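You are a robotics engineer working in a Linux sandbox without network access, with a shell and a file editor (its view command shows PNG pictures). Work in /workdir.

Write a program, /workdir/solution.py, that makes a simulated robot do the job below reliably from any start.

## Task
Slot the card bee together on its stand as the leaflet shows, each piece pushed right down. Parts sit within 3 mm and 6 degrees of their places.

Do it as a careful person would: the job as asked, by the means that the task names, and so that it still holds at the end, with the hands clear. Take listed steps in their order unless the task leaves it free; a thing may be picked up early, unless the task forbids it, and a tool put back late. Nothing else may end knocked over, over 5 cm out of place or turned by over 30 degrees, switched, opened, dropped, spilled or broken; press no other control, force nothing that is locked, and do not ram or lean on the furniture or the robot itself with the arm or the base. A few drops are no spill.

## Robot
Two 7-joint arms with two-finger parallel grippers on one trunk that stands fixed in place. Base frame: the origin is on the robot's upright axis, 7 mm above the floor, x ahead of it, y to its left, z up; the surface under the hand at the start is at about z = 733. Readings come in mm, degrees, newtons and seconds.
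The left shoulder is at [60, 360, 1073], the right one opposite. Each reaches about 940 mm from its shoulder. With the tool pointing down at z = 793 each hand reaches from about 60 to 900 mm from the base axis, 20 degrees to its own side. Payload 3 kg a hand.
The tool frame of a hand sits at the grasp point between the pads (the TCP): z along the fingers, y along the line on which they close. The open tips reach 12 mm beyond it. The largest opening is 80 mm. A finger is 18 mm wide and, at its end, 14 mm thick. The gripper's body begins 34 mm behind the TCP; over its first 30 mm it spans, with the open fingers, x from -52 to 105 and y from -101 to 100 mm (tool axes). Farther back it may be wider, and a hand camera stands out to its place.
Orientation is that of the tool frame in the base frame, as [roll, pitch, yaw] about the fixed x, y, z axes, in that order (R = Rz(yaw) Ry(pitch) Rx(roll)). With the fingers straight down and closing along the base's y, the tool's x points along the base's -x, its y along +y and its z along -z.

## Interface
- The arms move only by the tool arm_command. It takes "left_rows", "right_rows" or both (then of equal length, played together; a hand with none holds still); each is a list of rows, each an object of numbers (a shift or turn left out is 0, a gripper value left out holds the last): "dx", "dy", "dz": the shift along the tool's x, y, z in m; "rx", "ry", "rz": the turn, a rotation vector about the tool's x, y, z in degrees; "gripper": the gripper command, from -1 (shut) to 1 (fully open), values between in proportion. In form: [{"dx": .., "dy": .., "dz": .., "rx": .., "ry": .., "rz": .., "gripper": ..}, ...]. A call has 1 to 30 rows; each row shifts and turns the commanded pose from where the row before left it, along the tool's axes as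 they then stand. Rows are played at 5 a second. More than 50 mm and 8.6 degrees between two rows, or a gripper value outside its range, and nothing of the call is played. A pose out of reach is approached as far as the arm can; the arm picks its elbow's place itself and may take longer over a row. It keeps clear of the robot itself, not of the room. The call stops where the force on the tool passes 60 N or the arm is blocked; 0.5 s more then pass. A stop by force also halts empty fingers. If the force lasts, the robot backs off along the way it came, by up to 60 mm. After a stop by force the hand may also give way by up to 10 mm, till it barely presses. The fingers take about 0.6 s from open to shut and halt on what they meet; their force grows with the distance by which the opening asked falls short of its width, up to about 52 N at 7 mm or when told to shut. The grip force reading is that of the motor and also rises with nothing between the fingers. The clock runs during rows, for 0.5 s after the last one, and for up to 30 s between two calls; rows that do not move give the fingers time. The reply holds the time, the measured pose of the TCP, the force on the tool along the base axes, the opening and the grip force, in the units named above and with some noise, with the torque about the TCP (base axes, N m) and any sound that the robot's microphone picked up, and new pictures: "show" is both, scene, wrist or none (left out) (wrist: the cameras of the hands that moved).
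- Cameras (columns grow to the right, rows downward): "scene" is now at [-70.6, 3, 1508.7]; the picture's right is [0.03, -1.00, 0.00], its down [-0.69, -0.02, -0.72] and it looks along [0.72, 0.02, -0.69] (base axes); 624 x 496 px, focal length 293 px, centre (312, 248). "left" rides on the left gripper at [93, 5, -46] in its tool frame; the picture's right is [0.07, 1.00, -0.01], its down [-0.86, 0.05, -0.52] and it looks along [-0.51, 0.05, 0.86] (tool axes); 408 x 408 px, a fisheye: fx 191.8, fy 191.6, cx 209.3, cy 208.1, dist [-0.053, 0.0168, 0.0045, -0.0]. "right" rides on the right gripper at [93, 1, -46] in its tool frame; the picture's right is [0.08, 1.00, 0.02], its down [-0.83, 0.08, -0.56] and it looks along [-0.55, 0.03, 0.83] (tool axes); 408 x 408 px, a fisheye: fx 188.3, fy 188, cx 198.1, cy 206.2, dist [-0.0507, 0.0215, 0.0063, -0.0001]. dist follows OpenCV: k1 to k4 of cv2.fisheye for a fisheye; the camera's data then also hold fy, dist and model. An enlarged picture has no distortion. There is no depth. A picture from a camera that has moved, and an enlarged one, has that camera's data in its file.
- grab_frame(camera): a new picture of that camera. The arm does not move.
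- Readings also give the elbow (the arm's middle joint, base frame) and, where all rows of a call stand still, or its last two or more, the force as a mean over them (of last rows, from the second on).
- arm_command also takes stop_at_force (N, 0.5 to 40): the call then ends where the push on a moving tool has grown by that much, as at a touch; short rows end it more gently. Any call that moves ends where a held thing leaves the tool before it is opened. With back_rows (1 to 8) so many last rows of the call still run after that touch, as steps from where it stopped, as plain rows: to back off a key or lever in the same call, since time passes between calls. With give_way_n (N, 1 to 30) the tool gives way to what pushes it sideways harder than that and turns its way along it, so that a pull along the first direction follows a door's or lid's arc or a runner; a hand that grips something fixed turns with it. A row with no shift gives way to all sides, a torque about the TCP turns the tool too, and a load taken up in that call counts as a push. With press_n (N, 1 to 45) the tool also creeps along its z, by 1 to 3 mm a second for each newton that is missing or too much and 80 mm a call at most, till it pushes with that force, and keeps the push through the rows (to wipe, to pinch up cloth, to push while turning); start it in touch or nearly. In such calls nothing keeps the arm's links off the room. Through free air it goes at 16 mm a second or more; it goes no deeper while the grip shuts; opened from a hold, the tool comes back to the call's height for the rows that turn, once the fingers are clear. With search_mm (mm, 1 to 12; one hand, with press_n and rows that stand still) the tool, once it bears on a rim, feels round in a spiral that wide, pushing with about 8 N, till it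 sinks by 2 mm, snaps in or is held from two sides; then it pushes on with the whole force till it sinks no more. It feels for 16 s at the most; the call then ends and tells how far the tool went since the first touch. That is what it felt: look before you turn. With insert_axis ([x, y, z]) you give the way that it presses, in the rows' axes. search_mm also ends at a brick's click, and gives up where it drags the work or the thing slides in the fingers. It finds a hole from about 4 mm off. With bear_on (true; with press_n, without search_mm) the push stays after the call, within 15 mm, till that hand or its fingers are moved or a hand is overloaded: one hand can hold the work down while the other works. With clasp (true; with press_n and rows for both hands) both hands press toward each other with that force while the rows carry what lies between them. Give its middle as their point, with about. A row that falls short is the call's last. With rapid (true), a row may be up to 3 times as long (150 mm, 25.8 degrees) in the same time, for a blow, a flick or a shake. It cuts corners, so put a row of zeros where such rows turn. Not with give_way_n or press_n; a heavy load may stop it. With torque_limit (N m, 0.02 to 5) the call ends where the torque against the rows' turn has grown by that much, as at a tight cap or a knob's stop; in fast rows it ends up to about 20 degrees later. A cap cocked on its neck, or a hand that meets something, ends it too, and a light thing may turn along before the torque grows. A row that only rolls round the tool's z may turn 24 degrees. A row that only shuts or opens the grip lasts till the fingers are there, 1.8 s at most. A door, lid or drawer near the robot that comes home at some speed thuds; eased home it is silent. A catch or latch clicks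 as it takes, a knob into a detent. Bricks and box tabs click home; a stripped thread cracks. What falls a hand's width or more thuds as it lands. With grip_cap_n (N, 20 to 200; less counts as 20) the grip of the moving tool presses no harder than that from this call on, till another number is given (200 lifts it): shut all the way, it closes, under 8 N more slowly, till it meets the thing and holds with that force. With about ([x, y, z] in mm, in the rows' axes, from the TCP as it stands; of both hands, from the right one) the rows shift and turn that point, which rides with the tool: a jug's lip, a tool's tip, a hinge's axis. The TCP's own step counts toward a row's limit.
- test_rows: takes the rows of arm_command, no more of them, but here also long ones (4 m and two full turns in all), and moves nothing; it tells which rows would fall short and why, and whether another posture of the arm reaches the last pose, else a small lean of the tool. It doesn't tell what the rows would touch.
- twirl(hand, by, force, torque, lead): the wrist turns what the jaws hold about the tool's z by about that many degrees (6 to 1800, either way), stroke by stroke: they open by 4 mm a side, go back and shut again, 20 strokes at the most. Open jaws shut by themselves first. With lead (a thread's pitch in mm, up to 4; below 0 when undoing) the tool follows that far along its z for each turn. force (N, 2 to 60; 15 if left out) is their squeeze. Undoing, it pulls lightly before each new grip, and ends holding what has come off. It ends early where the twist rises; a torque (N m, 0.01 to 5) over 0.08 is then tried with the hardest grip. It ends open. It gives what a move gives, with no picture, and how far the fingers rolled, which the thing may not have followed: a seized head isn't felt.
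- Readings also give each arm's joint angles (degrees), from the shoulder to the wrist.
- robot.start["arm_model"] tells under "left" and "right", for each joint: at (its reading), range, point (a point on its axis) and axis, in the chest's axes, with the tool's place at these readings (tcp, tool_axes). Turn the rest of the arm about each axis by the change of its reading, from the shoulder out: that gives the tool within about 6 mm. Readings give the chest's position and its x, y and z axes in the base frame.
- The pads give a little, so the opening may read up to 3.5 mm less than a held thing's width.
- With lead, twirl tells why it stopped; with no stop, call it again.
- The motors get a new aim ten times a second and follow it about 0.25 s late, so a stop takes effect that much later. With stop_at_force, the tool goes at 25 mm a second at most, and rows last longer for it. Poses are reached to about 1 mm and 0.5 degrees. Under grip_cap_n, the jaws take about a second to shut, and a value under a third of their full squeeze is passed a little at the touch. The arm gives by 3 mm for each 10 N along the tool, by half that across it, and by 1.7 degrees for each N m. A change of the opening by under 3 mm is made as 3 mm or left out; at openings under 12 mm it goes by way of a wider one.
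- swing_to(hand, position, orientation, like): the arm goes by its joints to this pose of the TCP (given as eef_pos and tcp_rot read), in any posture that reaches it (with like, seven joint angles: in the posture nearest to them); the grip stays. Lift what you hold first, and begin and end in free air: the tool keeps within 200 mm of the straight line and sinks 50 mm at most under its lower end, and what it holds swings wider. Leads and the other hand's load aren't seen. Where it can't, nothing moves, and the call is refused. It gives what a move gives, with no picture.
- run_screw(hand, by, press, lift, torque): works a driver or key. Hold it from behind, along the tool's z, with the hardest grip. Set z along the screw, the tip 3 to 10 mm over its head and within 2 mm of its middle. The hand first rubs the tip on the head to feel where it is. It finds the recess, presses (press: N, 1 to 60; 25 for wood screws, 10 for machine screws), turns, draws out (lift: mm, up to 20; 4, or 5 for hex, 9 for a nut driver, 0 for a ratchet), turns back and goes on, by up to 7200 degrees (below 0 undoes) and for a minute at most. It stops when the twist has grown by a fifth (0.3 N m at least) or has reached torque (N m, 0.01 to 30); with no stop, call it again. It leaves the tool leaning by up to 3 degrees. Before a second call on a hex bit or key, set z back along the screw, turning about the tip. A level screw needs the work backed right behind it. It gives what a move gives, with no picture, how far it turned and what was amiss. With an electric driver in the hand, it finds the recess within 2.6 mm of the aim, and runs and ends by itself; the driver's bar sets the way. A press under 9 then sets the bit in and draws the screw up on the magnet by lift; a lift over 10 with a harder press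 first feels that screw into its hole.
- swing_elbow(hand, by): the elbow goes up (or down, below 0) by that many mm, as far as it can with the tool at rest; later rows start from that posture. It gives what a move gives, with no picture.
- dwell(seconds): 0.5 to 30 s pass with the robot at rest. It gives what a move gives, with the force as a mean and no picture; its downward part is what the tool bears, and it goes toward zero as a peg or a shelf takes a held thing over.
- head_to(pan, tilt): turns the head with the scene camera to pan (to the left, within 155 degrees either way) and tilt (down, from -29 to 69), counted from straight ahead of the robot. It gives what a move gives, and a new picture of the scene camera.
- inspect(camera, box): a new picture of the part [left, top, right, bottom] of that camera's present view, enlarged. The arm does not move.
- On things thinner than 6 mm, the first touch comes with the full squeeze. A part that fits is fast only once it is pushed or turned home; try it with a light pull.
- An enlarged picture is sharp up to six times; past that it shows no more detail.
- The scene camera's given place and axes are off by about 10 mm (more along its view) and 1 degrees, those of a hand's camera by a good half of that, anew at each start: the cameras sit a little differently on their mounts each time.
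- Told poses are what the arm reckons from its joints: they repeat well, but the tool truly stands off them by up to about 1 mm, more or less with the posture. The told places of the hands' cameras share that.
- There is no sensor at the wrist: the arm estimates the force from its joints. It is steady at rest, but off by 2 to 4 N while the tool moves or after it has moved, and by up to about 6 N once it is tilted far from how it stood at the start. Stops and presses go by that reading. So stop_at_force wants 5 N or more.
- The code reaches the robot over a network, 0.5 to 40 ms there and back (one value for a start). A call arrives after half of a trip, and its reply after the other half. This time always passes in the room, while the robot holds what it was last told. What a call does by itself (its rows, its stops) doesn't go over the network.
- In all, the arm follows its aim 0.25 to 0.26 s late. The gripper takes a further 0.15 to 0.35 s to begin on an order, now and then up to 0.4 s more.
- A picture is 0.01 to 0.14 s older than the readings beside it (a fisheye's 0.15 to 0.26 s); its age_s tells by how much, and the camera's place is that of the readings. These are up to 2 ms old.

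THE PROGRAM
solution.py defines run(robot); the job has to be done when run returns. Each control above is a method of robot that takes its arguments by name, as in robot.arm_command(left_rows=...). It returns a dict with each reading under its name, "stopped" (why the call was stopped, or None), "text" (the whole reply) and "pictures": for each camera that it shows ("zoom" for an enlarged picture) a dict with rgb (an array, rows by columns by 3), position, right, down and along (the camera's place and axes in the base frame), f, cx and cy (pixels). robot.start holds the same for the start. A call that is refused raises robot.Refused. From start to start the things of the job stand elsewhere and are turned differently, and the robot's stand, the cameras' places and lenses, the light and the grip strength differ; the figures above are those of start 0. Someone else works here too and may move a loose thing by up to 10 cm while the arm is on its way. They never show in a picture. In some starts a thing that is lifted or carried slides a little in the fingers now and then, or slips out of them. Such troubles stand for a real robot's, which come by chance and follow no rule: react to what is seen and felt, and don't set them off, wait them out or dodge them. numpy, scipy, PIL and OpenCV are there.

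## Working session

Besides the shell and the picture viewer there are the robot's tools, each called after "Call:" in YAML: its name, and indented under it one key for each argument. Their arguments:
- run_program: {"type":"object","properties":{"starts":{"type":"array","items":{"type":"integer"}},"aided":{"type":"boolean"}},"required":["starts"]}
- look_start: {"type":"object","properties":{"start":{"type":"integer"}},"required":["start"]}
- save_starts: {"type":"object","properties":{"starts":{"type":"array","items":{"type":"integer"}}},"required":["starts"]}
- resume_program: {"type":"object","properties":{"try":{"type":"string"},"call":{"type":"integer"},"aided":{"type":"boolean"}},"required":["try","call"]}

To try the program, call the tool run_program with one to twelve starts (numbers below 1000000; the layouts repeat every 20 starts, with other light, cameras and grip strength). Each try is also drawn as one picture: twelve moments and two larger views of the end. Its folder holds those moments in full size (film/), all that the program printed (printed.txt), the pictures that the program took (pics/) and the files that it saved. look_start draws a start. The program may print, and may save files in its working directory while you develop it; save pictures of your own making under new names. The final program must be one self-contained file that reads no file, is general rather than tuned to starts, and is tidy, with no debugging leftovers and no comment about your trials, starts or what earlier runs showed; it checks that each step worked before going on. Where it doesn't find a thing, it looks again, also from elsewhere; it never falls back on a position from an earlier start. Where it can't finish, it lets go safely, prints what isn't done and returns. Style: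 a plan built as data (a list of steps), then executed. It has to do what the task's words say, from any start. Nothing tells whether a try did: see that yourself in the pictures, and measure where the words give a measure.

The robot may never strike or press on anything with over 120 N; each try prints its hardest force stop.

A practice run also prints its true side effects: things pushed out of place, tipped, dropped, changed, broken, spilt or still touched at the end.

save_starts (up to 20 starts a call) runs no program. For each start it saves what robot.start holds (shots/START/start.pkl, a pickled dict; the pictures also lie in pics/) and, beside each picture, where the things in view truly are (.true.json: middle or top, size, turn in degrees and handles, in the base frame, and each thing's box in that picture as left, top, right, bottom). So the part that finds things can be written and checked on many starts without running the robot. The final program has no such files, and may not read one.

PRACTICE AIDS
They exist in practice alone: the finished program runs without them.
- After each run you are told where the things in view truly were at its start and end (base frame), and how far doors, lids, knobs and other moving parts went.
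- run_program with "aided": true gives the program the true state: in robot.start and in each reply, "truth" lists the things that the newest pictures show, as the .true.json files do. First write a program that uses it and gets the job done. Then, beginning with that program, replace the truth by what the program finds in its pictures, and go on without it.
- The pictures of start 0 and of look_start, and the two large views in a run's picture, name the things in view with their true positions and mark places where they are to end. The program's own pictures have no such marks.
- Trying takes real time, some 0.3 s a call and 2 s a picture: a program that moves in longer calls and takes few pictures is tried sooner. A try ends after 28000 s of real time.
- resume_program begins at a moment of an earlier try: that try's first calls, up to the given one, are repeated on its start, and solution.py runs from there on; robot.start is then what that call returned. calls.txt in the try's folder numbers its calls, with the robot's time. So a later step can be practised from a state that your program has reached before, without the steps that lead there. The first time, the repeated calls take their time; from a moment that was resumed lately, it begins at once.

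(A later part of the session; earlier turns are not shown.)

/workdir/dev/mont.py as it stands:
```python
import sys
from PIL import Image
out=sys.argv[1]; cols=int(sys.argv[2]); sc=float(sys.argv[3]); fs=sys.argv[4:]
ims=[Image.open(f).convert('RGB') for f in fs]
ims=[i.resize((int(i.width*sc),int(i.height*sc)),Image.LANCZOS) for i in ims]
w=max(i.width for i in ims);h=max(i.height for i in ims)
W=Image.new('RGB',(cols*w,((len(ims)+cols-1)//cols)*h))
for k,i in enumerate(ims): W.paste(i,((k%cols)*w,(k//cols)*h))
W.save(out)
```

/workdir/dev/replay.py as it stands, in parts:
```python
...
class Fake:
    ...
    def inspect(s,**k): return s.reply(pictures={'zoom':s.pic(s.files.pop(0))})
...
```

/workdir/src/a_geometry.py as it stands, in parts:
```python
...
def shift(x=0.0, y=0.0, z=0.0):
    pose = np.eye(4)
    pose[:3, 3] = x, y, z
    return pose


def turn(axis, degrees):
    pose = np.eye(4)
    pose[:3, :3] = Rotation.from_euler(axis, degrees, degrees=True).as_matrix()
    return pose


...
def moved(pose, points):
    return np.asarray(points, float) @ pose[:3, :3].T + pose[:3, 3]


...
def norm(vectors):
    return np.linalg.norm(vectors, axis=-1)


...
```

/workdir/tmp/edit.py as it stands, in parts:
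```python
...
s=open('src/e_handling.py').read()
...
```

View /workdir/runs/059_start908/film.png

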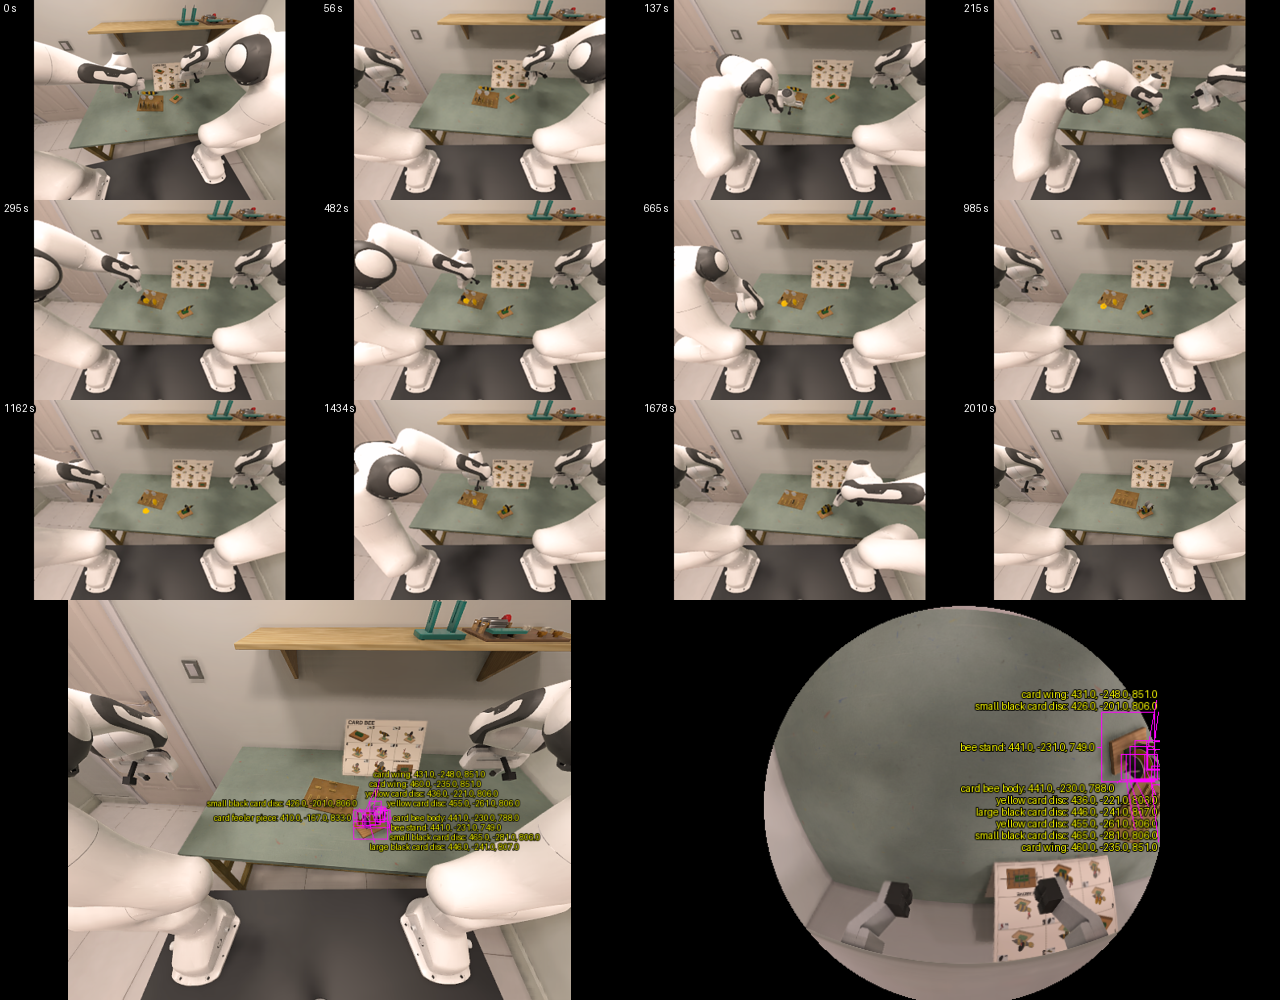

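```bash
cd /workdir; cat > dev/judge.py <<'EOF'
"""judge.py FILE: rows 'start  stand body s y L y s w w f', each thing x,y,z,turn as the run reported them"""
import sys, numpy as np
sys.path.insert(0,'/workdir/tmp'); import clean_059 as S
mid=lambda s:(s.low+s.high)/2
body=S.shift(12,0,75); big=body@S.turn('z',90)
want=[S.moved(body,mid(S.BODY))]+[S.moved(body@S.shift(x)@S.turn('z',90),mid(s)) for s,x in ((S.SMALL_DISC,-48),(S.YELLOW_DISC,-24),(S.LARGE_DISC,0),(S.YELLOW_DISC,24),(S.SMALL_DISC,48))]
want+=[S.moved(big@S.shift(x,0,22),mid(S.WING)) for x in (17,-17)]+[S.moved(body@S.shift(-88,0,12),mid(S.FEELERS))]
want=np.array(want)-(0,0,16)
for line in open(sys.argv[1]):
    n,*t=line.split(); t=np.array([[float(v) for v in x.split(',')] for x in t])
    got=(t[1:,:3]-t[0,:3])@S.turn('z',t[0,3])[:3,:3]
    k=(got*want).sum()/(want**2).sum(); e=got-k*want
    print(n,'size %.3f'%k,'worst place %.1f mm'%S.norm(e).max(),'height %+.1f..%+.1f'%(e[:,2].min(),e[:,2].max()),'worst turn %.0f deg'%np.abs((t[1:,3]-t[0,3]+90)%180-90).max())
EOF
cat > tmp/e059.txt <<'EOF'
900 491,-190,748,-65 491,-189,788,-65 477,-159,805,-65 486,-180,806,115 496,-200,806,116 505,-221,806,-65 515,-241,805,-65 509,-194,851,-64 481,-207,851,-64 461,-125,833,115
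901 502,-185,765,-65 502,-184,806,-65 488,-153,824,115 498,-174,825,-65 507,-195,825,114 517,-217,825,-65 527,-238,824,115 522,-189,871,-66 492,-202,871,-66 471,-117,853,112
902 592,-94,755,-64 592,-93,795,-64 577,-63,813,116 587,-83,814,116 597,-104,814,115 607,-125,814,116 617,-146,813,116 612,-97,860,-65 582,-111,860,-65 561,-28,841,114
903 532,-152,747,-65 531,-151,787,-65 517,-120,805,-65 527,-141,806,115 536,-162,806,115 546,-183,806,114 556,-204,805,-66 551,-155,852,-65 521,-169,852,-65 501,-85,834,115
904 481,-192,753,-65 481,-191,795,-65 466,-159,815,115 476,-181,815,115 486,-203,815,115 496,-225,815,115 507,-247,815,-65 501,-196,863,-67 471,-210,863,-65 449,-122,844,114
905 501,-181,747,-64 501,-180,786,-64 486,-151,803,116 496,-171,804,116 506,-191,804,116 516,-211,804,-64 526,-231,803,-65 520,-184,848,-64 492,-198,848,-64 470,-118,830,-64
906 613,-63,753,-66 612,-62,795,-66 598,-30,814,114 608,-52,814,114 618,-74,815,114 627,-96,814,114 637,-118,814,114 633,-67,862,-66 603,-80,862,-66 582,7,843,-66
907 472,-195,751,-65 472,-194,796,-65 456,-160,816,115 467,-183,816,115 478,-207,817,115 488,-230,816,115 499,-253,816,115 493,-199,867,-65 461,-214,867,-66 438,-121,847,115
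908 441,-231,749,-64 441,-230,788,-64 426,-201,806,116 436,-221,806,116 446,-241,807,-64 455,-261,806,116 465,-281,806,116 460,-235,851,-65 431,-248,851,-64 410,-167,833,114
909 441,-231,763,-65 440,-230,804,-65 426,-199,822,-66 436,-221,822,115 446,-242,823,115 455,-263,822,115 465,-284,822,115 460,-235,869,-65 431,-249,869,-65 410,-164,850,-67
EOF
python dev/judge.py tmp/e059.txt; ls runs/059_start900/pics | head -8; ls runs/059_start900/pics | tail -8; cat dev/rect.py | head -30
python dev/mont.py tmp/ends.png 5 0.62 $(for s in 0 1 2 3 4 5 6 7 8 9; do ls runs/059_start90$s/pics/*.png | sort -V | tail -3 | head -1; done)
```

```text
900 size 0.943 worst place 1.4 mm height -0.4..+0.4 worst turn 1 deg
901 size 0.975 worst place 1.2 mm height -0.3..+0.3 worst turn 3 deg
902 size 0.960 worst place 1.2 mm height -0.4..+0.4 worst turn 2 deg
903 size 0.962 worst place 1.1 mm height -0.5..+0.5 worst turn 1 deg
904 size 1.010 worst place 1.3 mm height -0.4..+0.5 worst turn 2 deg
905 size 0.926 worst place 1.1 mm height -0.3..+0.2 worst turn 1 deg
906 size 1.000 worst place 1.1 mm height -0.4..+0.4 worst turn 0 deg
907 size 1.066 worst place 1.4 mm height -0.4..+0.3 worst turn 1 deg
908 size 0.934 worst place 1.1 mm height -0.3..+0.4 worst turn 2 deg
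909 size 0.970 worst place 1.0 mm height -0.5..+0.3 worst turn 2 deg
000_left.json
000_left.png
000_right.json
000_right.png
000_scene.json
000_scene.png
006_scene.json
006_scene.png
463_zoom.json
463_zoom.png
466_zoom.json
466_zoom.png
470_zoom.json
470_zoom.png
471_zoom.json
471_zoom.png
from base import *
L=pickle.load(open('../runs/007_start13/log.pkl','rb'))
k=0.9383
def rect(e,x0,x1,z0,z1,res=8):
    p,R=pose_of(e['read'],'left')
    xs=np.arange(x0,x1,1/res); zs=np.arange(z1,z0,-1/res)
    X,Z=np.meshgrid(xs,zs)
    P=p+(k*X.ravel()[:,None]*(-R[:,0])+k*Z.ravel()[:,None]*(-R[:,2]))-1.4*R[:,1]
    uv=proj(e['pic'],P).reshape(*X.shape,2).astype(np.float32)-0.5
    im=cv2.remap(e['pic']['rgb'],uv[...,0],uv[...,1],cv2.INTER_CUBIC)
    im=(255*(im/255.)**0.7).astype(np.uint8)
    for x in range(int(np.ceil(x0/10))*10,x1,10):
        c=int((x-x0)*res); im[:,c]=im[:,c]//2+np.array([0,0,127],np.uint8); cv2.putText(im,str(x),(c+2,12),0,0.4,(255,0,0))
    for z in range(int(np.ceil(z0/10))*10+10,z1,10):
        c=int((z1-z)*res); im[c]=im[c]//2+np.array([0,0,127],np.uint8); cv2.putText(im,str(z),(2,c-2),0,0.4,(255,0,0))
    return im
if __name__=='__main__':
    print([(i,e['tag']) for i,e in enumerate(L)])
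    a=np.hstack([rect(L[2],-110,-40,-75,25),rect(L[3],-40,50,-75,25),rect(L[4],50,120,-75,25)])
    b=np.hstack([rect(L[7],-40,50,-90,10),rect(L[16],-30,40,-90,10),rect(L[19],-10,60,-90,10)])
    cv2.imwrite('../pics/m.png',np.vstack([a,b])[...,::-1])
```

View /workdir/tmp/ends.png

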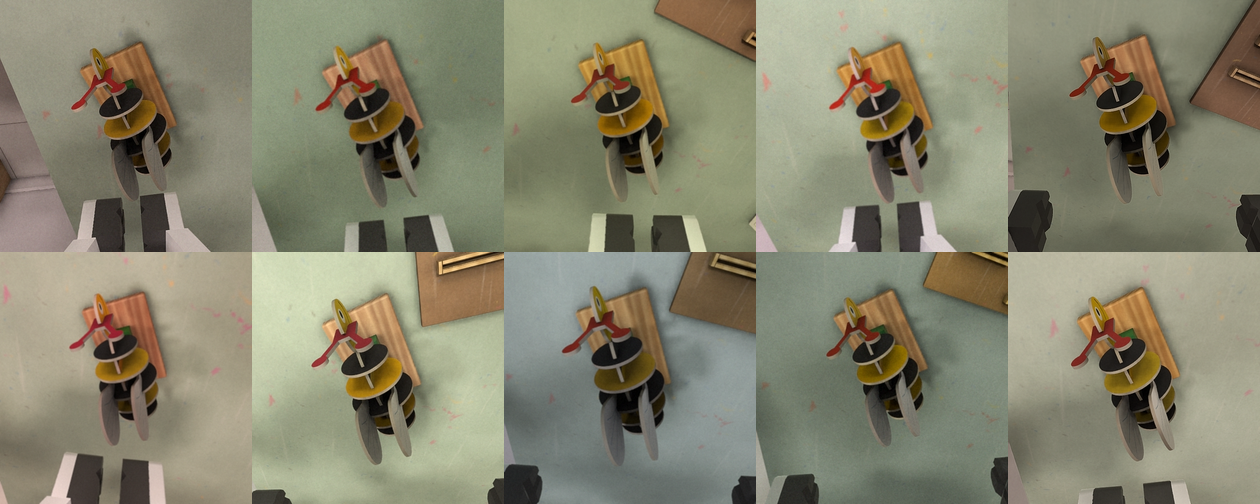

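Call:
run_program:
  starts: [910,911,912,913,914,915,916,917,918,919]

```text
start 910: the program ran to its end; ended at 684 s after 485 calls; force stops 0; side effects: none; picture: runs/060_start910/film.png
truly, at the start (base frame, mm): bee stand middle [709.0, -172.0, 746.0], turned -87.0 degrees; card bee body middle [801.0, 133.0, 780.0], turned -94.0 degrees; small black card disc middle [658.0, 204.0, 762.0], turned 96.0 degrees; yellow card disc middle [665.0, 127.0, 769.0], turned -83.0 degrees; large black card disc middle [668.0, 171.0, 772.0], turned 95.0 degrees; yellow card disc middle [676.0, 44.0, 769.0], turned 96.0 degrees; small black card disc middle [665.0, 91.0, 762.0], turned 114.0 degrees; card wing middle [750.0, 196.0, 777.0], turned -84.0 degrees; card wing middle [759.0, 117.0, 777.0], turned -84.0 degrees; card feeler piece middle [753.0, -4.0, 768.0], turned -84.0 degrees; bee parts rack middle [726.0, 113.0, 743.0], turned -84.0 degrees; bee leaflet middle [963.0, -129.0, 864.0], turned -94.0 degrees
truly, at the end (base frame, mm): bee stand middle [561.0, -129.0, 746.0], turned -66.0 degrees; card bee body middle [561.0, -129.0, 786.0], turned -66.0 degrees; small black card disc middle [548.0, -99.0, 803.0], turned 114.0 degrees; yellow card disc middle [557.0, -119.0, 804.0], turned 114.0 degrees; large black card disc middle [566.0, -140.0, 804.0], turned 114.0 degrees; yellow card disc middle [575.0, -160.0, 804.0], turned 114.0 degrees; small black card disc middle [584.0, -181.0, 803.0], turned 114.0 degrees; card wing middle [579.0, -134.0, 848.0], turned -66.0 degrees; card wing middle [552.0, -146.0, 848.0], turned -66.0 degrees; card feeler piece middle [532.0, -65.0, 831.0], turned -66.0 degrees

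start 911: the program ran to its end; ended at 593 s after 423 calls; force stops 0; side effects: none; picture: runs/060_start911/film.png
truly, at the start (base frame, mm): bee stand middle [672.0, -213.0, 756.0], turned -95.0 degrees; card bee body middle [736.0, 70.0, 790.0], turned -99.0 degrees; small black card disc middle [597.0, 170.0, 772.0], turned 93.0 degrees; yellow card disc middle [586.0, 97.0, 778.0], turned 81.0 degrees; large black card disc middle [593.0, 140.0, 782.0], turned 81.0 degrees; yellow card disc middle [584.0, 19.0, 778.0], turned 83.0 degrees; small black card disc middle [578.0, 65.0, 772.0], turned 78.0 degrees; card wing middle [690.0, 150.0, 787.0], turned -99.0 degrees; card wing middle [677.0, 68.0, 787.0], turned -99.0 degrees; card feeler piece middle [637.0, -50.0, 778.0], turned 72.0 degrees; bee parts rack middle [644.0, 73.0, 752.0], turned -99.0 degrees; crimper frame middle [835.0, -267.0, 1418.0], turned -91.0 degrees
truly, at the end (base frame, mm): bee stand middle [441.0, -229.0, 756.0], turned -65.0 degrees; card bee body middle [440.0, -229.0, 796.0], turned -65.0 degrees; small black card disc middle [426.0, -198.0, 815.0], turned -65.0 degrees; yellow card disc middle [436.0, -219.0, 815.0], turned -65.0 degrees; large black card disc middle [446.0, -240.0, 815.0], turned 115.0 degrees; yellow card disc middle [455.0, -261.0, 815.0], turned -66.0 degrees; small black card disc middle [465.0, -282.0, 815.0], turned 117.0 degrees; card wing middle [461.0, -232.0, 861.0], turned -65.0 degrees; card wing middle [431.0, -247.0, 861.0], turned -66.0 degrees; card feeler piece middle [410.0, -162.0, 843.0], turned 115.0 degrees

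start 912: the program ran to its end; ended at 677 s after 477 calls; force stops 0; side effects: none; picture: runs/060_start912/film.png
truly, at the start (base frame, mm): bee stand middle [690.0, -244.0, 758.0], turned -112.0 degrees; card bee body middle [796.0, 28.0, 796.0], turned -99.0 degrees; small black card disc middle [648.0, 140.0, 776.0], turned 77.0 degrees; yellow card disc middle [629.0, 49.0, 783.0], turned 80.0 degrees; large black card disc middle [647.0, 114.0, 786.0], turned 77.0 degrees; yellow card disc middle [618.0, -46.0, 783.0], turned 84.0 degrees; small black card disc middle [625.0, 11.0, 776.0], turned -99.0 degrees; card wing middle [745.0, 115.0, 792.0], turned -99.0 degrees; card wing middle [731.0, 26.0, 792.0], turned -99.0 degrees; card feeler piece middle [681.0, -82.0, 782.0], turned 89.0 degrees; bee parts rack middle [694.0, 32.0, 753.0], turned -99.0 degrees; bee leaflet middle [972.0, -225.0, 873.0], turned -97.0 degrees
truly, at the end (base frame, mm): bee stand middle [502.0, -173.0, 758.0], turned -65.0 degrees; card bee body middle [501.0, -172.0, 802.0], turned -65.0 degrees; small black card disc middle [486.0, -139.0, 822.0], turned 115.0 degrees; yellow card disc middle [497.0, -162.0, 823.0], turned 115.0 degrees; large black card disc middle [507.0, -185.0, 823.0], turned 115.0 degrees; yellow card disc middle [518.0, -208.0, 823.0], turned 115.0 degrees; small black card disc middle [529.0, -231.0, 822.0], turned -65.0 degrees; card wing middle [523.0, -177.0, 873.0], turned -65.0 degrees; card wing middle [490.0, -193.0, 873.0], turned -65.0 degrees; card feeler piece middle [468.0, -100.0, 853.0], turned 114.0 degrees

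start 913: the program ran to its end; ended at 598 s after 434 calls; force stops 0; side effects: none; picture: runs/060_start913/film.png
truly, at the start (base frame, mm): bee stand middle [629.0, -161.0, 747.0], turned -76.0 degrees; card bee body middle [686.0, 142.0, 781.0], turned -78.0 degrees; small black card disc middle [528.0, 175.0, 763.0], turned 110.0 degrees; yellow card disc middle [549.0, 105.0, 769.0], turned 119.0 degrees; large black card disc middle [542.0, 136.0, 773.0], turned 110.0 degrees; yellow card disc middle [585.0, 4.0, 769.0], turned 103.0 degrees; small black card disc middle [565.0, 66.0, 763.0], turned 110.0 degrees; card wing middle [620.0, 189.0, 778.0], turned -70.0 degrees; card wing middle [647.0, 114.0, 778.0], turned -70.0 degrees; card feeler piece middle [656.0, 13.0, 769.0], turned 112.0 degrees; bee leaflet middle [896.0, -116.0, 865.0], turned -93.0 degrees; bee parts rack middle [616.0, 103.0, 743.0], turned -70.0 degrees
truly, at the end (base frame, mm): bee stand middle [451.0, -222.0, 747.0], turned -65.0 degrees; card bee body middle [451.0, -221.0, 786.0], turned -65.0 degrees; small black card disc middle [437.0, -191.0, 804.0], turned -65.0 degrees; yellow card disc middle [446.0, -211.0, 805.0], turned -65.0 degrees; large black card disc middle [456.0, -232.0, 805.0], turned -66.0 degrees; yellow card disc middle [465.0, -252.0, 805.0], turned -65.0 degrees; small black card disc middle [475.0, -273.0, 804.0], turned -65.0 degrees; card wing middle [441.0, -238.0, 849.0], turned -65.0 degrees; card wing middle [470.0, -225.0, 849.0], turned -65.0 degrees; card feeler piece middle [421.0, -157.0, 832.0], turned -64.0 degrees

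start 914: the program ran to its end; ended at 1340 s after 858 calls; force stops 0; side effects: none; picture: runs/060_start914/film.png
truly, at the start (base frame, mm): bee stand middle [739.0, -194.0, 761.0], turned -53.0 degrees; card bee body middle [795.0, 79.0, 796.0], turned -90.0 degrees; small black card disc middle [646.0, 153.0, 778.0], turned 96.0 degrees; yellow card disc middle [655.0, 67.0, 784.0], turned 96.0 degrees; large black card disc middle [650.0, 110.0, 787.0], turned 96.0 degrees; yellow card disc middle [663.0, -19.0, 784.0], turned 96.0 degrees; small black card disc middle [649.0, 35.0, 778.0], turned 89.0 degrees; card wing middle [740.0, 143.0, 793.0], turned -84.0 degrees; card wing middle [749.0, 62.0, 793.0], turned -84.0 degrees; card feeler piece middle [736.0, -64.0, 783.0], turned 82.0 degrees; bee parts rack middle [715.0, 58.0, 757.0], turned -84.0 degrees
truly, at the end (base frame, mm): bee stand middle [561.0, -123.0, 761.0], turned -65.0 degrees; card bee body middle [561.0, -122.0, 802.0], turned -65.0 degrees; small black card disc middle [547.0, -92.0, 820.0], turned -65.0 degrees; yellow card disc middle [557.0, -113.0, 820.0], turned 115.0 degrees; large black card disc middle [566.0, -133.0, 820.0], turned 113.0 degrees; yellow card disc middle [576.0, -154.0, 820.0], turned -66.0 degrees; small black card disc middle [586.0, -175.0, 820.0], turned -65.0 degrees; card wing middle [581.0, -127.0, 866.0], turned -68.0 degrees; card wing middle [551.0, -140.0, 866.0], turned -66.0 degrees; card feeler piece middle [531.0, -57.0, 848.0], turned 113.0 degrees
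near wing: the left arm was stopped on its way
near wing: the wing did not slide along
near wing: the left arm was stopped on its way

start 915: the program ran to its end; ended at 1574 s after 960 calls; force stops 0; side effects: none; picture: runs/060_start915/film.png
truly, at the start (base frame, mm): bee stand middle [677.0, -206.0, 752.0], turned -94.0 degrees; card bee body middle [778.0, 146.0, 787.0], turned -73.0 degrees; small black card disc middle [594.0, 182.0, 769.0], turned 108.0 degrees; yellow card disc middle [622.0, 111.0, 775.0], turned 111.0 degrees; large black card disc middle [608.0, 140.0, 779.0], turned 108.0 degrees; yellow card disc middle [650.0, 13.0, 775.0], turned 108.0 degrees; small black card disc middle [636.0, 56.0, 769.0], turned 108.0 degrees; card wing middle [691.0, 194.0, 784.0], turned -72.0 degrees; card wing middle [718.0, 114.0, 784.0], turned -72.0 degrees; card feeler piece middle [744.0, -1.0, 775.0], turned 107.0 degrees; bee parts rack middle [685.0, 103.0, 748.0], turned -72.0 degrees
truly, at the end (base frame, mm): bee stand middle [557.0, -118.0, 752.0], turned -65.0 degrees; card bee body middle [556.0, -117.0, 793.0], turned -65.0 degrees; small black card disc middle [542.0, -85.0, 812.0], turned 114.0 degrees; yellow card disc middle [552.0, -107.0, 813.0], turned -65.0 degrees; large black card disc middle [562.0, -128.0, 813.0], turned 114.0 degrees; yellow card disc middle [571.0, -150.0, 813.0], turned -66.0 degrees; small black card disc middle [581.0, -172.0, 812.0], turned 115.0 degrees; card wing middle [577.0, -122.0, 860.0], turned -66.0 degrees; card wing middle [546.0, -135.0, 860.0], turned -65.0 degrees; card feeler piece middle [526.0, -49.0, 841.0], turned -68.0 degrees
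body into the stand: the left arm was stopped on its way

start 916: the program ran to its end; ended at 604 s after 453 calls; force stops 0; side effects: none; picture: runs/060_start916/film.png
truly, at the start (base frame, mm): bee stand middle [676.0, -115.0, 746.0], turned -70.0 degrees; card bee body middle [744.0, 213.0, 782.0], turned -78.0 degrees; small black card disc middle [580.0, 285.0, 763.0], turned 97.0 degrees; yellow card disc middle [591.0, 186.0, 770.0], turned -78.0 degrees; large black card disc middle [575.0, 238.0, 773.0], turned 97.0 degrees; yellow card disc middle [604.0, 89.0, 770.0], turned 102.0 degrees; small black card disc middle [608.0, 132.0, 763.0], turned 95.0 degrees; card wing middle [671.0, 273.0, 779.0], turned -78.0 degrees; card wing middle [688.0, 191.0, 779.0], turned -78.0 degrees; card feeler piece middle [681.0, 61.0, 769.0], turned 110.0 degrees; bee leaflet middle [924.0, 4.0, 863.0], turned -82.0 degrees; bee parts rack middle [654.0, 184.0, 743.0], turned -78.0 degrees; crimper frame middle [899.0, -136.0, 1412.0], turned -84.0 degrees
truly, at the end (base frame, mm): bee stand middle [512.0, -171.0, 746.0], turned -65.0 degrees; card bee body middle [511.0, -170.0, 788.0], turned -66.0 degrees; small black card disc middle [497.0, -138.0, 807.0], turned 114.0 degrees; yellow card disc middle [507.0, -160.0, 807.0], turned -65.0 degrees; large black card disc middle [516.0, -181.0, 807.0], turned 115.0 degrees; yellow card disc middle [526.0, -203.0, 807.0], turned 114.0 degrees; small black card disc middle [536.0, -225.0, 807.0], turned 114.0 degrees; card wing middle [531.0, -175.0, 854.0], turned -65.0 degrees; card wing middle [502.0, -189.0, 854.0], turned -66.0 degrees; card feeler piece middle [481.0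, -103.0, 835.0], turned -64.0 degrees

start 917: the program ran to its end; ended at 1874 s after 1170 calls; force stops 0; side effects: none; picture: runs/060_start917/film.png
truly, at the start (base frame, mm): bee stand middle [696.0, -200.0, 748.0], turned -112.0 degrees; card bee body middle [870.0, 67.0, 785.0], turned -100.0 degrees; small black card disc middle [728.0, 208.0, 766.0], turned 68.0 degrees; yellow card disc middle [701.0, 105.0, 773.0], turned 76.0 degrees; large black card disc middle [712.0, 150.0, 776.0], turned 76.0 degrees; yellow card disc middle [679.0, 14.0, 773.0], turned 76.0 degrees; small black card disc middle [690.0, 59.0, 766.0], turned 76.0 degrees; card wing middle [816.0, 151.0, 782.0], turned -104.0 degrees; card wing middle [795.0, 65.0, 782.0], turned -104.0 degrees; card feeler piece middle [740.0, -47.0, 772.0], turned 76.0 degrees; crimper frame middle [913.0, -279.0, 1410.0], turned -96.0 degrees; top plate middle [854.0, -469.0, 1375.0], turned -96.0 degrees
truly, at the end (base frame, mm): bee stand middle [563.0, -111.0, 748.0], turned -65.0 degrees; card bee body middle [563.0, -110.0, 792.0], turned -65.0 degrees; small black card disc middle [548.0, -77.0, 811.0], turned -65.0 degrees; yellow card disc middle [558.0, -100.0, 812.0], turned 115.0 degrees; large black card disc middle [568.0, -122.0, 812.0], turned 112.0 degrees; yellow card disc middle [578.0, -145.0, 812.0], turned 114.0 degrees; small black card disc middle [589.0, -168.0, 811.0], turned 115.0 degrees; card wing middle [552.0, -129.0, 861.0], turned 114.0 degrees; card wing middle [584.0, -115.0, 861.0], turned -68.0 degrees; card feeler piece middle [530.0, -40.0, 841.0], turned 115.0 degrees
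far wing: the left arm was stopped on its way
near wing: the wing did not slide along
near wing: the left arm was stopped on its way
near wing: the left arm was stopped on its way
near wing: the wing did not slide along

start 918: the program ran to its end; ended at 629 s after 471 calls; force stops 0; side effects: none; picture: runs/060_start918/film.png
truly, at the start (base frame, mm): bee stand middle [645.0, -124.0, 755.0], turned -62.0 degrees; card bee body middle [691.0, 213.0, 791.0], turned -73.0 degrees; small black card disc middle [517.0, 242.0, 772.0], turned 89.0 degrees; yellow card disc middle [540.0, 171.0, 779.0], turned -73.0 degrees; large black card disc middle [527.0, 214.0, 783.0], turned 107.0 degrees; yellow card disc middle [573.0, 76.0, 779.0], turned 111.0 degrees; small black card disc middle [553.0, 128.0, 772.0], turned -73.0 degrees; card wing middle [612.0, 266.0, 788.0], turned -73.0 degrees; card wing middle [637.0, 185.0, 788.0], turned -73.0 degrees; card feeler piece middle [642.0, 75.0, 778.0], turned 122.0 degrees; bee parts rack middle [603.0, 175.0, 751.0], turned -73.0 degrees; crimper frame middle [850.0, -159.0, 1421.0], turned -86.0 degrees; top plate middle [824.0, -354.0, 1384.0], turned -86.0 degrees
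truly, at the end (base frame, mm): bee stand middle [501.0, -178.0, 755.0], turned -65.0 degrees; card bee body middle [500.0, -177.0, 797.0], turned -65.0 degrees; small black card disc middle [485.0, -146.0, 816.0], turned 115.0 degrees; yellow card disc middle [496.0, -168.0, 817.0], turned 115.0 degrees; large black card disc middle [506.0, -189.0, 817.0], turned 116.0 degrees; yellow card disc middle [516.0, -211.0, 817.0], turned -65.0 degrees; small black card disc middle [526.0, -233.0, 816.0], turned -65.0 degrees; card wing middle [521.0, -181.0, 864.0], turned -64.0 degrees; card wing middle [491.0, -196.0, 864.0], turned -65.0 degrees; card feeler piece middle [469.0, -110.0, 845.0], turned -64.0 degrees

start 919: the program ran to its end; ended at 1694 s after 1060 calls; force stops 2, the hardest at 60 N; side effects: none; picture: runs/060_start919/film.png
truly, at the start (base frame, mm): bee stand middle [722.0, -170.0, 755.0], turned -117.0 degrees; card bee body middle [790.0, 119.0, 792.0], turned -92.0 degrees; small black card disc middle [636.0, 220.0, 772.0], turned 88.0 degrees; yellow card disc middle [632.0, 129.0, 779.0], turned 88.0 degrees; large black card disc middle [636.0, 184.0, 783.0], turned 85.0 degrees; yellow card disc middle [628.0, 39.0, 779.0], turned 88.0 degrees; small black card disc middle [630.0, 84.0, 772.0], turned 88.0 degrees; card wing middle [733.0, 196.0, 789.0], turned -92.0 degrees; card wing middle [729.0, 110.0, 789.0], turned -92.0 degrees; card feeler piece middle [699.0, -8.0, 778.0], turned 89.0 degrees; bee parts rack middle [694.0, 112.0, 751.0], turned -92.0 degrees
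truly, at the end (base frame, mm): bee stand middle [551.0, -130.0, 755.0], turned -66.0 degrees; card bee body middle [551.0, -129.0, 798.0], turned -65.0 degrees; small black card disc middle [535.0, -97.0, 817.0], turned 115.0 degrees; yellow card disc middle [546.0, -119.0, 817.0], turned 115.0 degrees; large black card disc middle [556.0, -141.0, 817.0], turned -67.0 degrees; yellow card disc middle [566.0, -163.0, 817.0], turned 115.0 degrees; small black card disc middle [577.0, -185.0, 817.0], turned 115.0 degrees; card wing middle [572.0, -134.0, 865.0], turned 113.0 degrees; card wing middle [540.0, -147.0, 865.0], turned -68.0 degrees; card feeler piece middle [519.0, -60.0, 846.0], turned 115.0 degrees
large disc onto the middle: the large black disc was not found
large disc onto the middle: the large black disc is not alone between the fingers
large disc onto the middle: the large black disc is not alone between the fingers
far wing: the left arm was stopped on its way
```

```bash
cd /workdir; cat > tmp/e060.txt <<'EOF'
910 561,-129,746,-66 561,-129,786,-66 548,-99,803,114 557,-119,804,114 566,-140,804,114 575,-160,804,114 584,-181,803,114 579,-134,848,-66 552,-146,848,-66 532,-65,831,-66
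911 441,-229,756,-65 440,-229,796,-65 426,-198,815,-65 436,-219,815,-65 446,-240,815,115 455,-261,815,-66 465,-282,815,117 461,-232,861,-65 431,-247,861,-66 410,-162,843,115
912 502,-173,758,-65 501,-172,802,-65 486,-139,822,115 497,-162,823,115 507,-185,823,115 518,-208,823,115 529,-231,822,-65 523,-177,873,-65 490,-193,873,-65 468,-100,853,114
913 451,-222,747,-65 451,-221,786,-65 437,-191,804,-65 446,-211,805,-65 456,-232,805,-66 465,-252,805,-65 475,-273,804,-65 470,-225,849,-65 441,-238,849,-65 421,-157,832,-64
914 561,-123,761,-65 561,-122,802,-65 547,-92,820,-65 557,-113,820,115 566,-133,820,113 576,-154,820,-66 586,-175,820,-65 581,-127,866,-68 551,-140,866,-66 531,-57,848,113
915 557,-118,752,-65 556,-117,793,-65 542,-85,812,114 552,-107,813,-65 562,-128,813,114 571,-150,813,-66 581,-172,812,115 577,-122,860,-66 546,-135,860,-65 526,-49,841,-68
916 512,-171,746,-65 511,-170,788,-66 497,-138,807,114 507,-160,807,-65 516,-181,807,115 526,-203,807,114 536,-225,807,114 531,-175,854,-65 502,-189,854,-66 481,-103,835,-64
917 563,-111,748,-65 563,-110,792,-65 548,-77,811,-65 558,-100,812,115 568,-122,812,112 578,-145,812,114 589,-168,811,115 584,-115,861,-68 552,-129,861,114 530,-40,841,115
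918 501,-178,755,-65 500,-177,797,-65 485,-146,816,115 496,-168,817,115 506,-189,817,116 516,-211,817,-65 526,-233,816,-65 521,-181,864,-64 491,-196,864,-65 469,-110,845,-64
919 551,-130,755,-66 551,-129,798,-65 535,-97,817,115 546,-119,817,115 556,-141,817,-67 566,-163,817,115 577,-185,817,115 572,-134,865,113 540,-147,865,-68 519,-60,846,115
EOF
python dev/judge.py tmp/e060.txt; awk '{print NF}' runs/060_start919/calls.txt | sort | uniq -c; sed -n 118,135p runs/060_start919/calls.txt; ls runs/060_start919/pics/*.png | sort -V | sed -n 20,90p | xargs -n1 basename | tr '\n' ' '; cat runs/060_start919/pics/$(ls runs/060_start919/pics | sort -V | grep zoom.json | sed -n 30p)
python dev/mont.py tmp/ends.png 5 0.62 $(for s in 0 1 2 3 4 5 6 7 8 9; do ls runs/060_start91$s/pics/*.png | sort -V | tail -3 | head -1; done)
```

```text
910 size 0.938 worst place 2.0 mm height -0.2..+0.6 worst turn 0 deg
911 size 0.965 worst place 1.9 mm height -0.5..+0.3 worst turn 2 deg
912 size 1.056 worst place 1.4 mm height -0.4..+0.2 worst turn 1 deg
913 size 0.939 worst place 1.2 mm height -0.4..+0.5 worst turn 1 deg
914 size 0.963 worst place 1.3 mm height -0.3..+0.6 worst turn 3 deg
915 size 0.990 worst place 1.2 mm height -0.6..+0.3 worst turn 3 deg
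916 size 0.991 worst place 1.3 mm height -0.2..+0.7 worst turn 1 deg
917 size 1.036 worst place 1.4 mm height -0.3..+0.5 worst turn 3 deg
918 size 1.001 worst place 1.1 mm height -0.1..+0.6 worst turn 1 deg
919 size 1.011 worst place 1.5 mm height -0.3..+0.5 worst turn 2 deg
   1060 4
118 223.0 s arm_command
119 224.6 s arm_command
120 225.3 s arm_command
121 225.3 s inspect
122 225.5 s inspect
123 226.9 s arm_command
124 229.0 s arm_command
125 231.8 s arm_command
126 232.7 s arm_command
127 237.2 s arm_command
128 238.2 s arm_command
129 239.9 s arm_command
130 241.3 s arm_command
131 242.2 s arm_command
132 242.2 s inspect
133 242.7 s inspect
134 246.8 s arm_command
135 249.3 s swing_to
074_zoom.png 075_zoom.png 078_zoom.png 082_zoom.png 090_zoom.png 101_zoom.png 104_zoom.png 110_zoom.png 113_zoom.png 120_zoom.png 122_zoom.png 124_zoom.png 127_zoom.png 130_zoom.png 144_zoom.png 145_zoom.png 156_zoom.png 157_zoom.png 162_zoom.png 165_zoom.png 169_zoom.png 170_zoom.png 174_zoom.png 177_zoom.png 180_zoom.png 181_zoom.png 182_zoom.png 183_zoom.png 187_zoom.png 190_zoom.png 193_zoom.png 197_zoom.png 200_zoom.png 206_zoom.png 213_zoom.png 216_zoom.png 230_zoom.png 231_zoom.png 234_zoom.png 237_zoom.png 240_zoom.png 241_zoom.png 245_zoom.png 248_zoom.png 251_zoom.png 252_zoom.png 253_zoom.png 254_zoom.png 257_zoom.png 261_zoom.png 264_zoom.png 267_zoom.png 271_zoom.png 276_zoom.png 284_zoom.png 287_zoom.png 302_zoom.png 303_zoom.png 306_zoom.png 309_zoom.png 312_zoom.png 313_zoom.png 316_zoom.png 320_zoom.png 323_zoom.png 324_zoom.png 325_zoom.png 326_zoom.png 329_zoom.png 332_zoom.png 335_zoom.png {"position": [432.7, -87.1, 982.7], "right": [0.9071, 0.4175, 0.053], "down": [0.2979, -0.726, 0.6197], "along": [0.2972, -0.5464, -0.783], "f": 159.2, "cx": 66.5, "cy": 341.1, "age_s":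 0.194}
```

View /workdir/tmp/ends.png

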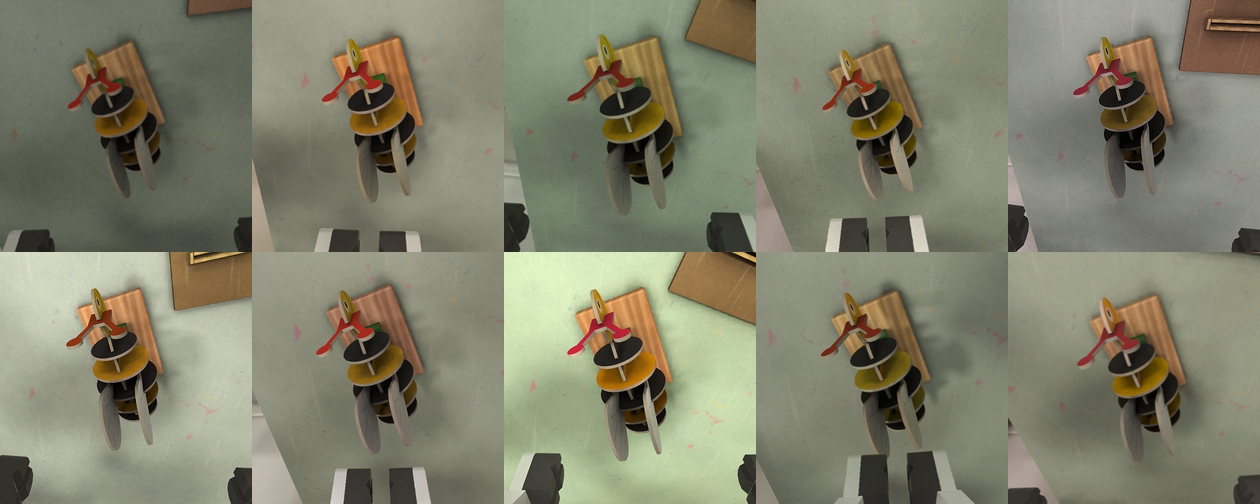

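```bash
cd /workdir; for r in 059_start908 060_start919; do echo $r; sed -n 40,75p runs/$r/calls.txt | awk '{printf "%s:%s:%s ", $1,$2,substr($4,1,4)}'; echo; ls runs/$r/pics/*.png | sort -V | sed -n 12,26p | xargs -n1 basename | tr '\n' ' '; echo; done; grep -h -B3 -A4 "60" runs/049_start619/log.txt | sed -n 1,1p >/dev/null; for r in 049_start619 051_start706; do awk -F'|' '$1>=44 && $1<=75' runs/$r/log.txt | cut -c1-420; done
```

```text
059_start908
40:57.8:insp 41:92.3:arm_ 42:94.5:arm_ 43:96.4:arm_ 44:100.0:arm_ 45:104.3:arm_ 46:105.2:arm_ 47:108.5:arm_ 48:111.2:arm_ 49:112.6:arm_ 50:114.5:arm_ 51:119.2:arm_ 52:125.7:arm_ 53:132.2:arm_ 54:137.3:arm_ 55:139.4:arm_ 56:141.0:arm_ 57:144.9:arm_ 58:145.8:arm_ 59:145.8:insp 60:147.5:insp 61:151.7:arm_ 62:152.6:arm_ 63:152.6:insp 64:155.5:arm_ 65:156.4:arm_ 66:156.4:insp 67:159.9:arm_ 68:160.8:arm_ 69:166.0:arm_ 70:170.0:arm_ 71:171.5:arm_ 72:172.2:arm_ 73:172.2:insp 74:175.9:arm_ 75:177.5:arm_ 
019_zoom.png 023_zoom.png 026_zoom.png 027_zoom.png 031_zoom.png 038_zoom.png 042_zoom.png 047_zoom.png 073_zoom.png 074_zoom.png 078_zoom.png 081_zoom.png 090_zoom.png 100_zoom.png 104_zoom.png 
060_start919
40:54.8:insp 41:88.5:arm_ 42:90.0:arm_ 43:92.7:arm_ 44:96.1:arm_ 45:101.2:arm_ 46:102.1:arm_ 47:105.7:arm_ 48:108.5:arm_ 49:109.8:arm_ 50:111.7:arm_ 51:116.3:arm_ 52:122.8:arm_ 53:129.4:arm_ 54:130.5:arm_ 55:132.6:arm_ 56:134.2:arm_ 57:137.5:arm_ 58:138.4:arm_ 59:138.5:insp 60:139.2:insp 61:142.8:arm_ 62:143.7:arm_ 63:143.7:insp 64:146.6:arm_ 65:147.6:arm_ 66:147.6:insp 67:150.5:arm_ 68:151.4:arm_ 69:156.7:arm_ 70:160.8:arm_ 71:163.1:arm_ 72:163.8:arm_ 73:163.9:insp 74:167.6:arm_ 75:169.9:arm_ 
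019_zoom.png 023_zoom.png 026_zoom.png 027_zoom.png 031_zoom.png 038_zoom.png 042_zoom.png 047_zoom.png 074_zoom.png 075_zoom.png 078_zoom.png 082_zoom.png 090_zoom.png 101_zoom.png 104_zoom.png 
44|222s   ! arm_command {'stop_at_force': 6} left joints allow a turn about the tool's z of: [280.0, -140.0] stopped in row 12 (left hand): the force on the tool changed by as much as was asked; the commanded pose now lies on the row's line, as far along as the tool got [440.7, 200.5, 751.4] [-0.8, -0.4, 1.3] 79.9
44|222s felt -1.2052596946113
44|232s survey [0.82, 0.92, 0.85, 0.82, 0.87, 0.84, 0.86, 0.86, 0.94, 0.89, 0.95] [d001]
44|235s ===== bring the rack within reach 
51|259s   ! arm_command {'stop_at_force': 6} left joints allow a turn about the tool's z of: [300.0, -130.0] stopped in row 13 (left hand): the force on the tool changed by as much as was asked; the commanded pose now lies on the row's line, as far along as the tool got [581.2, 65.0, 761.8] [0.2, 2.4, 0.6] 75.9
54|302s stroke left [581.2  64.9 763. ] 178 20 76 -1.2 [-1.8 -2.4 -5.2] [-0.7 -3.2 14.1]
68|323s refind rack [692.1 223.8 740.3] [0.8, 0.83, 0.84, 0.86, 0.81, 0.9, 0.86, 0.94, 0.87, 0.93] [d002]
68|326s ===== set out the stand 
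44|245s   ! arm_command {'stop_at_force': 6} left joints allow a turn about the tool's z of: [280.0, -140.0] stopped in row 16 (left hand): the force on the tool changed by as much as was asked; the commanded pose now lies on the row's line, as far along as the tool got [490.0, 149.8, 749.0] [2.4, 1.3, 2.6] 79.7
44|245s felt 0.01343260066721541
44|249s survey [0.87, 0.89, 0.82, 0.83, 0.87, 0.84, 0.85, 0.85, 0.92, 0.82, 0.9] [d001]
44|250s ===== bring the rack within reach 
51|265s   ! arm_command {'stop_at_force': 6} left joints allow a turn about the tool's z of: [300.0, -110.0] stopped in row 19 (left hand): the force on the tool changed by as much as was asked; the commanded pose now lies on the row's line, as far along as the tool got [655.3, 67.4, 759.4] [3.9, 1.8, 1.7] 75.8
55|328s stroke left [655.4  66.8 760.6] -165 20 76 -1.2 [-4.2 -0.8 -4.3] [ 0.7 -0.9  7.8]
69|345s refind rack [713.2 311.5 737.9] [0.9, 0.84, 0.89, 0.87, 0.84, 0.86, 0.86, 0.91, 0.94, 0.91] [d002]
69|351s ===== set out the stand 
```

```bash
cd /workdir; A=runs/059_start908/pics; B=runs/060_start919/pics; python dev/mont.py tmp/m.png 4 0.8 $A/031_zoom.png $A/038_zoom.png $A/078_zoom.png $A/081_zoom.png $B/031_zoom.png $B/038_zoom.png $B/078_zoom.png $B/082_zoom.png; grep -l "hardest" runs/*/log.txt; grep -h "hardest" runs/0[45]*/log.txt | cut -c1-300 | head -5
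```

```text
runs/011_start4/log.txt
runs/015_start4/log.txt
```

View /workdir/tmp/m.png

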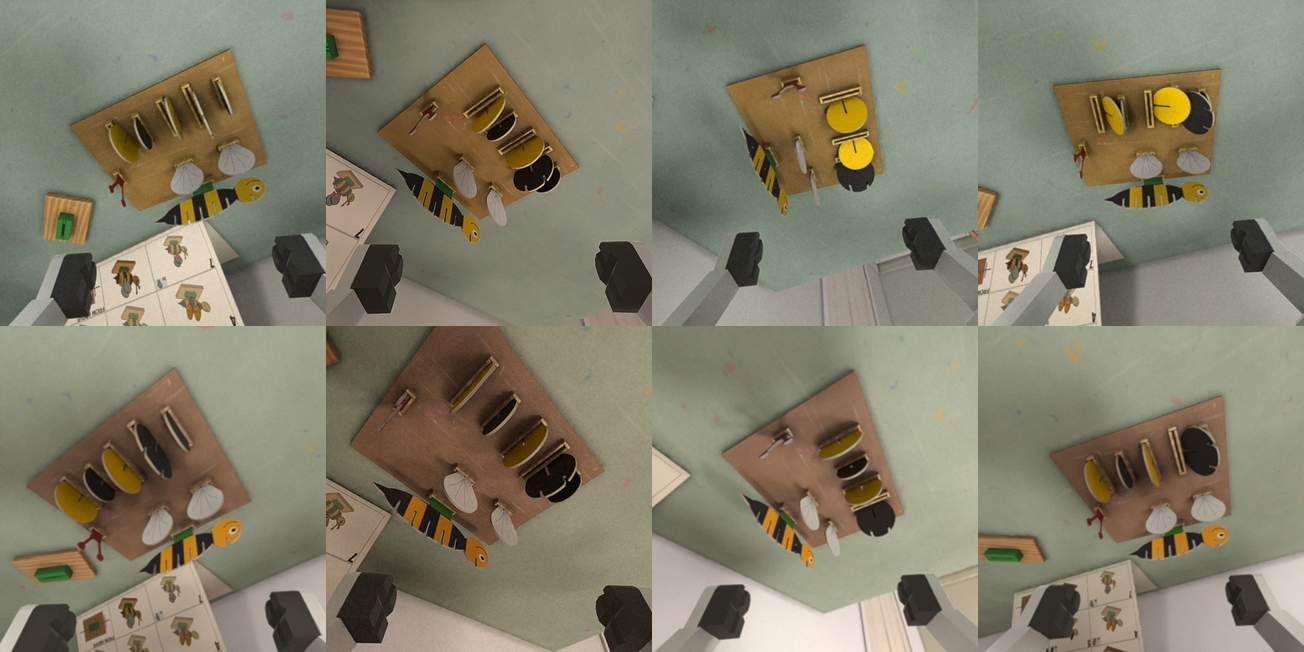

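```bash
cd /workdir; cat > solution.py <<'EOF'
def run(robot):
    print(' | '.join(l for l in robot.start['text'].split('\n') if not l.startswith(('right_','chest','head','left_joint','left_elbow')))[:900])
    robot.inspect(camera='left', box=[0,0,408,408])
EOF
```

```text
(no output)
```

Call:
resume_program:
  try: "060_start919"
  call: 51

```text
start 919: the program ran to its end; ended at 116 s after 1 calls; force stops 0; side effects: bee board is still touched; picture: runs/061_start919/film.png
truly, at the start (base frame, mm): bee stand middle [722.0, -170.0, 755.0], turned -117.0 degrees; card bee body middle [790.0, 119.0, 792.0], turned -92.0 degrees; small black card disc middle [636.0, 220.0, 772.0], turned 88.0 degrees; yellow card disc middle [632.0, 129.0, 779.0], turned 88.0 degrees; large black card disc middle [636.0, 184.0, 783.0], turned 85.0 degrees; yellow card disc middle [628.0, 39.0, 779.0], turned 88.0 degrees; small black card disc middle [630.0, 84.0, 772.0], turned 88.0 degrees; card wing middle [733.0, 196.0, 789.0], turned -92.0 degrees; card wing middle [729.0, 110.0, 789.0], turned -92.0 degrees; card feeler piece middle [699.0, -8.0, 778.0], turned 89.0 degrees; bee parts rack middle [694.0, 112.0, 751.0], turned -92.0 degrees
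truly, at the end (base frame, mm): bee stand middle [722.0, -170.0, 755.0], turned -117.0 degrees; card bee body middle [790.0, 119.0, 792.0], turned -92.0 degrees; small black card disc middle [636.0, 220.0, 772.0], turned 88.0 degrees; yellow card disc middle [632.0, 129.0, 779.0], turned 88.0 degrees; large black card disc middle [636.0, 184.0, 783.0], turned 85.0 degrees; yellow card disc middle [628.0, 39.0, 779.0], turned 88.0 degrees; small black card disc middle [630.0, 84.0, 772.0], turned 88.0 degrees; card wing middle [733.0, 196.0, 789.0], turned -92.0 degrees; card wing middle [729.0, 110.0, 789.0], turned -92.0 degrees; card feeler piece middle [699.0, -8.0, 778.0], turned 89.0 degrees; bee parts rack middle [694.0, 112.0, 751.0], turned -92.0 degrees; bee leaflet middle [985.0, -133.0, 872.0], turned -88.0 degrees
clock: 116.3 | left_eef_pos: [582.2, 64.3, 761.8] | left_tcp_rot: [-180.0, 19.8, 177.6] | left_ft_force: [0.7, 0.0, 1.9] | left_moment: [-0.04, 0.13, 0.24] | left_grip_width: 75.7 | left_finger_force: 0.0 | left joints allow a turn about the tool's z of: [300.0, -140.0] | stopped in row 20 (left hand): the force on the tool changed by as much as was asked; the commanded pose now lies on the row's line, as far along as the tool got
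```

Call:
resume_program:
  try: "060_start919"
  call: 52

```text
start 919: the program ran to its end; ended at 123 s after 1 calls; force stops 0; side effects: bee board is still touched; picture: runs/062_start919/film.png
truly, at the start (base frame, mm): bee stand middle [722.0, -170.0, 755.0], turned -117.0 degrees; card bee body middle [790.0, 119.0, 792.0], turned -92.0 degrees; small black card disc middle [636.0, 220.0, 772.0], turned 88.0 degrees; yellow card disc middle [632.0, 129.0, 779.0], turned 88.0 degrees; large black card disc middle [636.0, 184.0, 783.0], turned 85.0 degrees; yellow card disc middle [628.0, 39.0, 779.0], turned 88.0 degrees; small black card disc middle [630.0, 84.0, 772.0], turned 88.0 degrees; card wing middle [733.0, 196.0, 789.0], turned -92.0 degrees; card wing middle [729.0, 110.0, 789.0], turned -92.0 degrees; card feeler piece middle [699.0, -8.0, 778.0], turned 89.0 degrees; bee parts rack middle [694.0, 112.0, 751.0], turned -92.0 degrees
truly, at the end (base frame, mm): bee stand middle [722.0, -170.0, 755.0], turned -117.0 degrees; card bee body middle [792.0, 163.0, 791.0], turned -92.0 degrees; small black card disc middle [638.0, 267.0, 772.0], turned 88.0 degrees; yellow card disc middle [634.0, 174.0, 779.0], turned 88.0 degrees; large black card disc middle [640.0, 250.0, 776.0], turned 85.0 degrees; yellow card disc middle [630.0, 83.0, 779.0], turned 88.0 degrees; small black card disc middle [632.0, 129.0, 772.0], turned 88.0 degrees; card wing middle [735.0, 240.0, 788.0], turned -93.0 degrees; card wing middle [731.0, 155.0, 788.0], turned -93.0 degrees; card feeler piece middle [700.0, 37.0, 778.0], turned 88.0 degrees; bee parts rack middle [696.0, 156.0, 751.0], turned -92.0 degrees
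clock: 122.8 | left_eef_pos: [584.0, 116.8, 761.6] | left_tcp_rot: [-179.9, 20.7, 177.4] | left_ft_force: [0.5, -1.1, 14.4] | left_moment: [0.28, -0.19, 0.1] | left_grip_width: 75.7 | left_finger_force: 0.8 | left joints allow a turn about the tool's z of: [300.0, -150.0]
```

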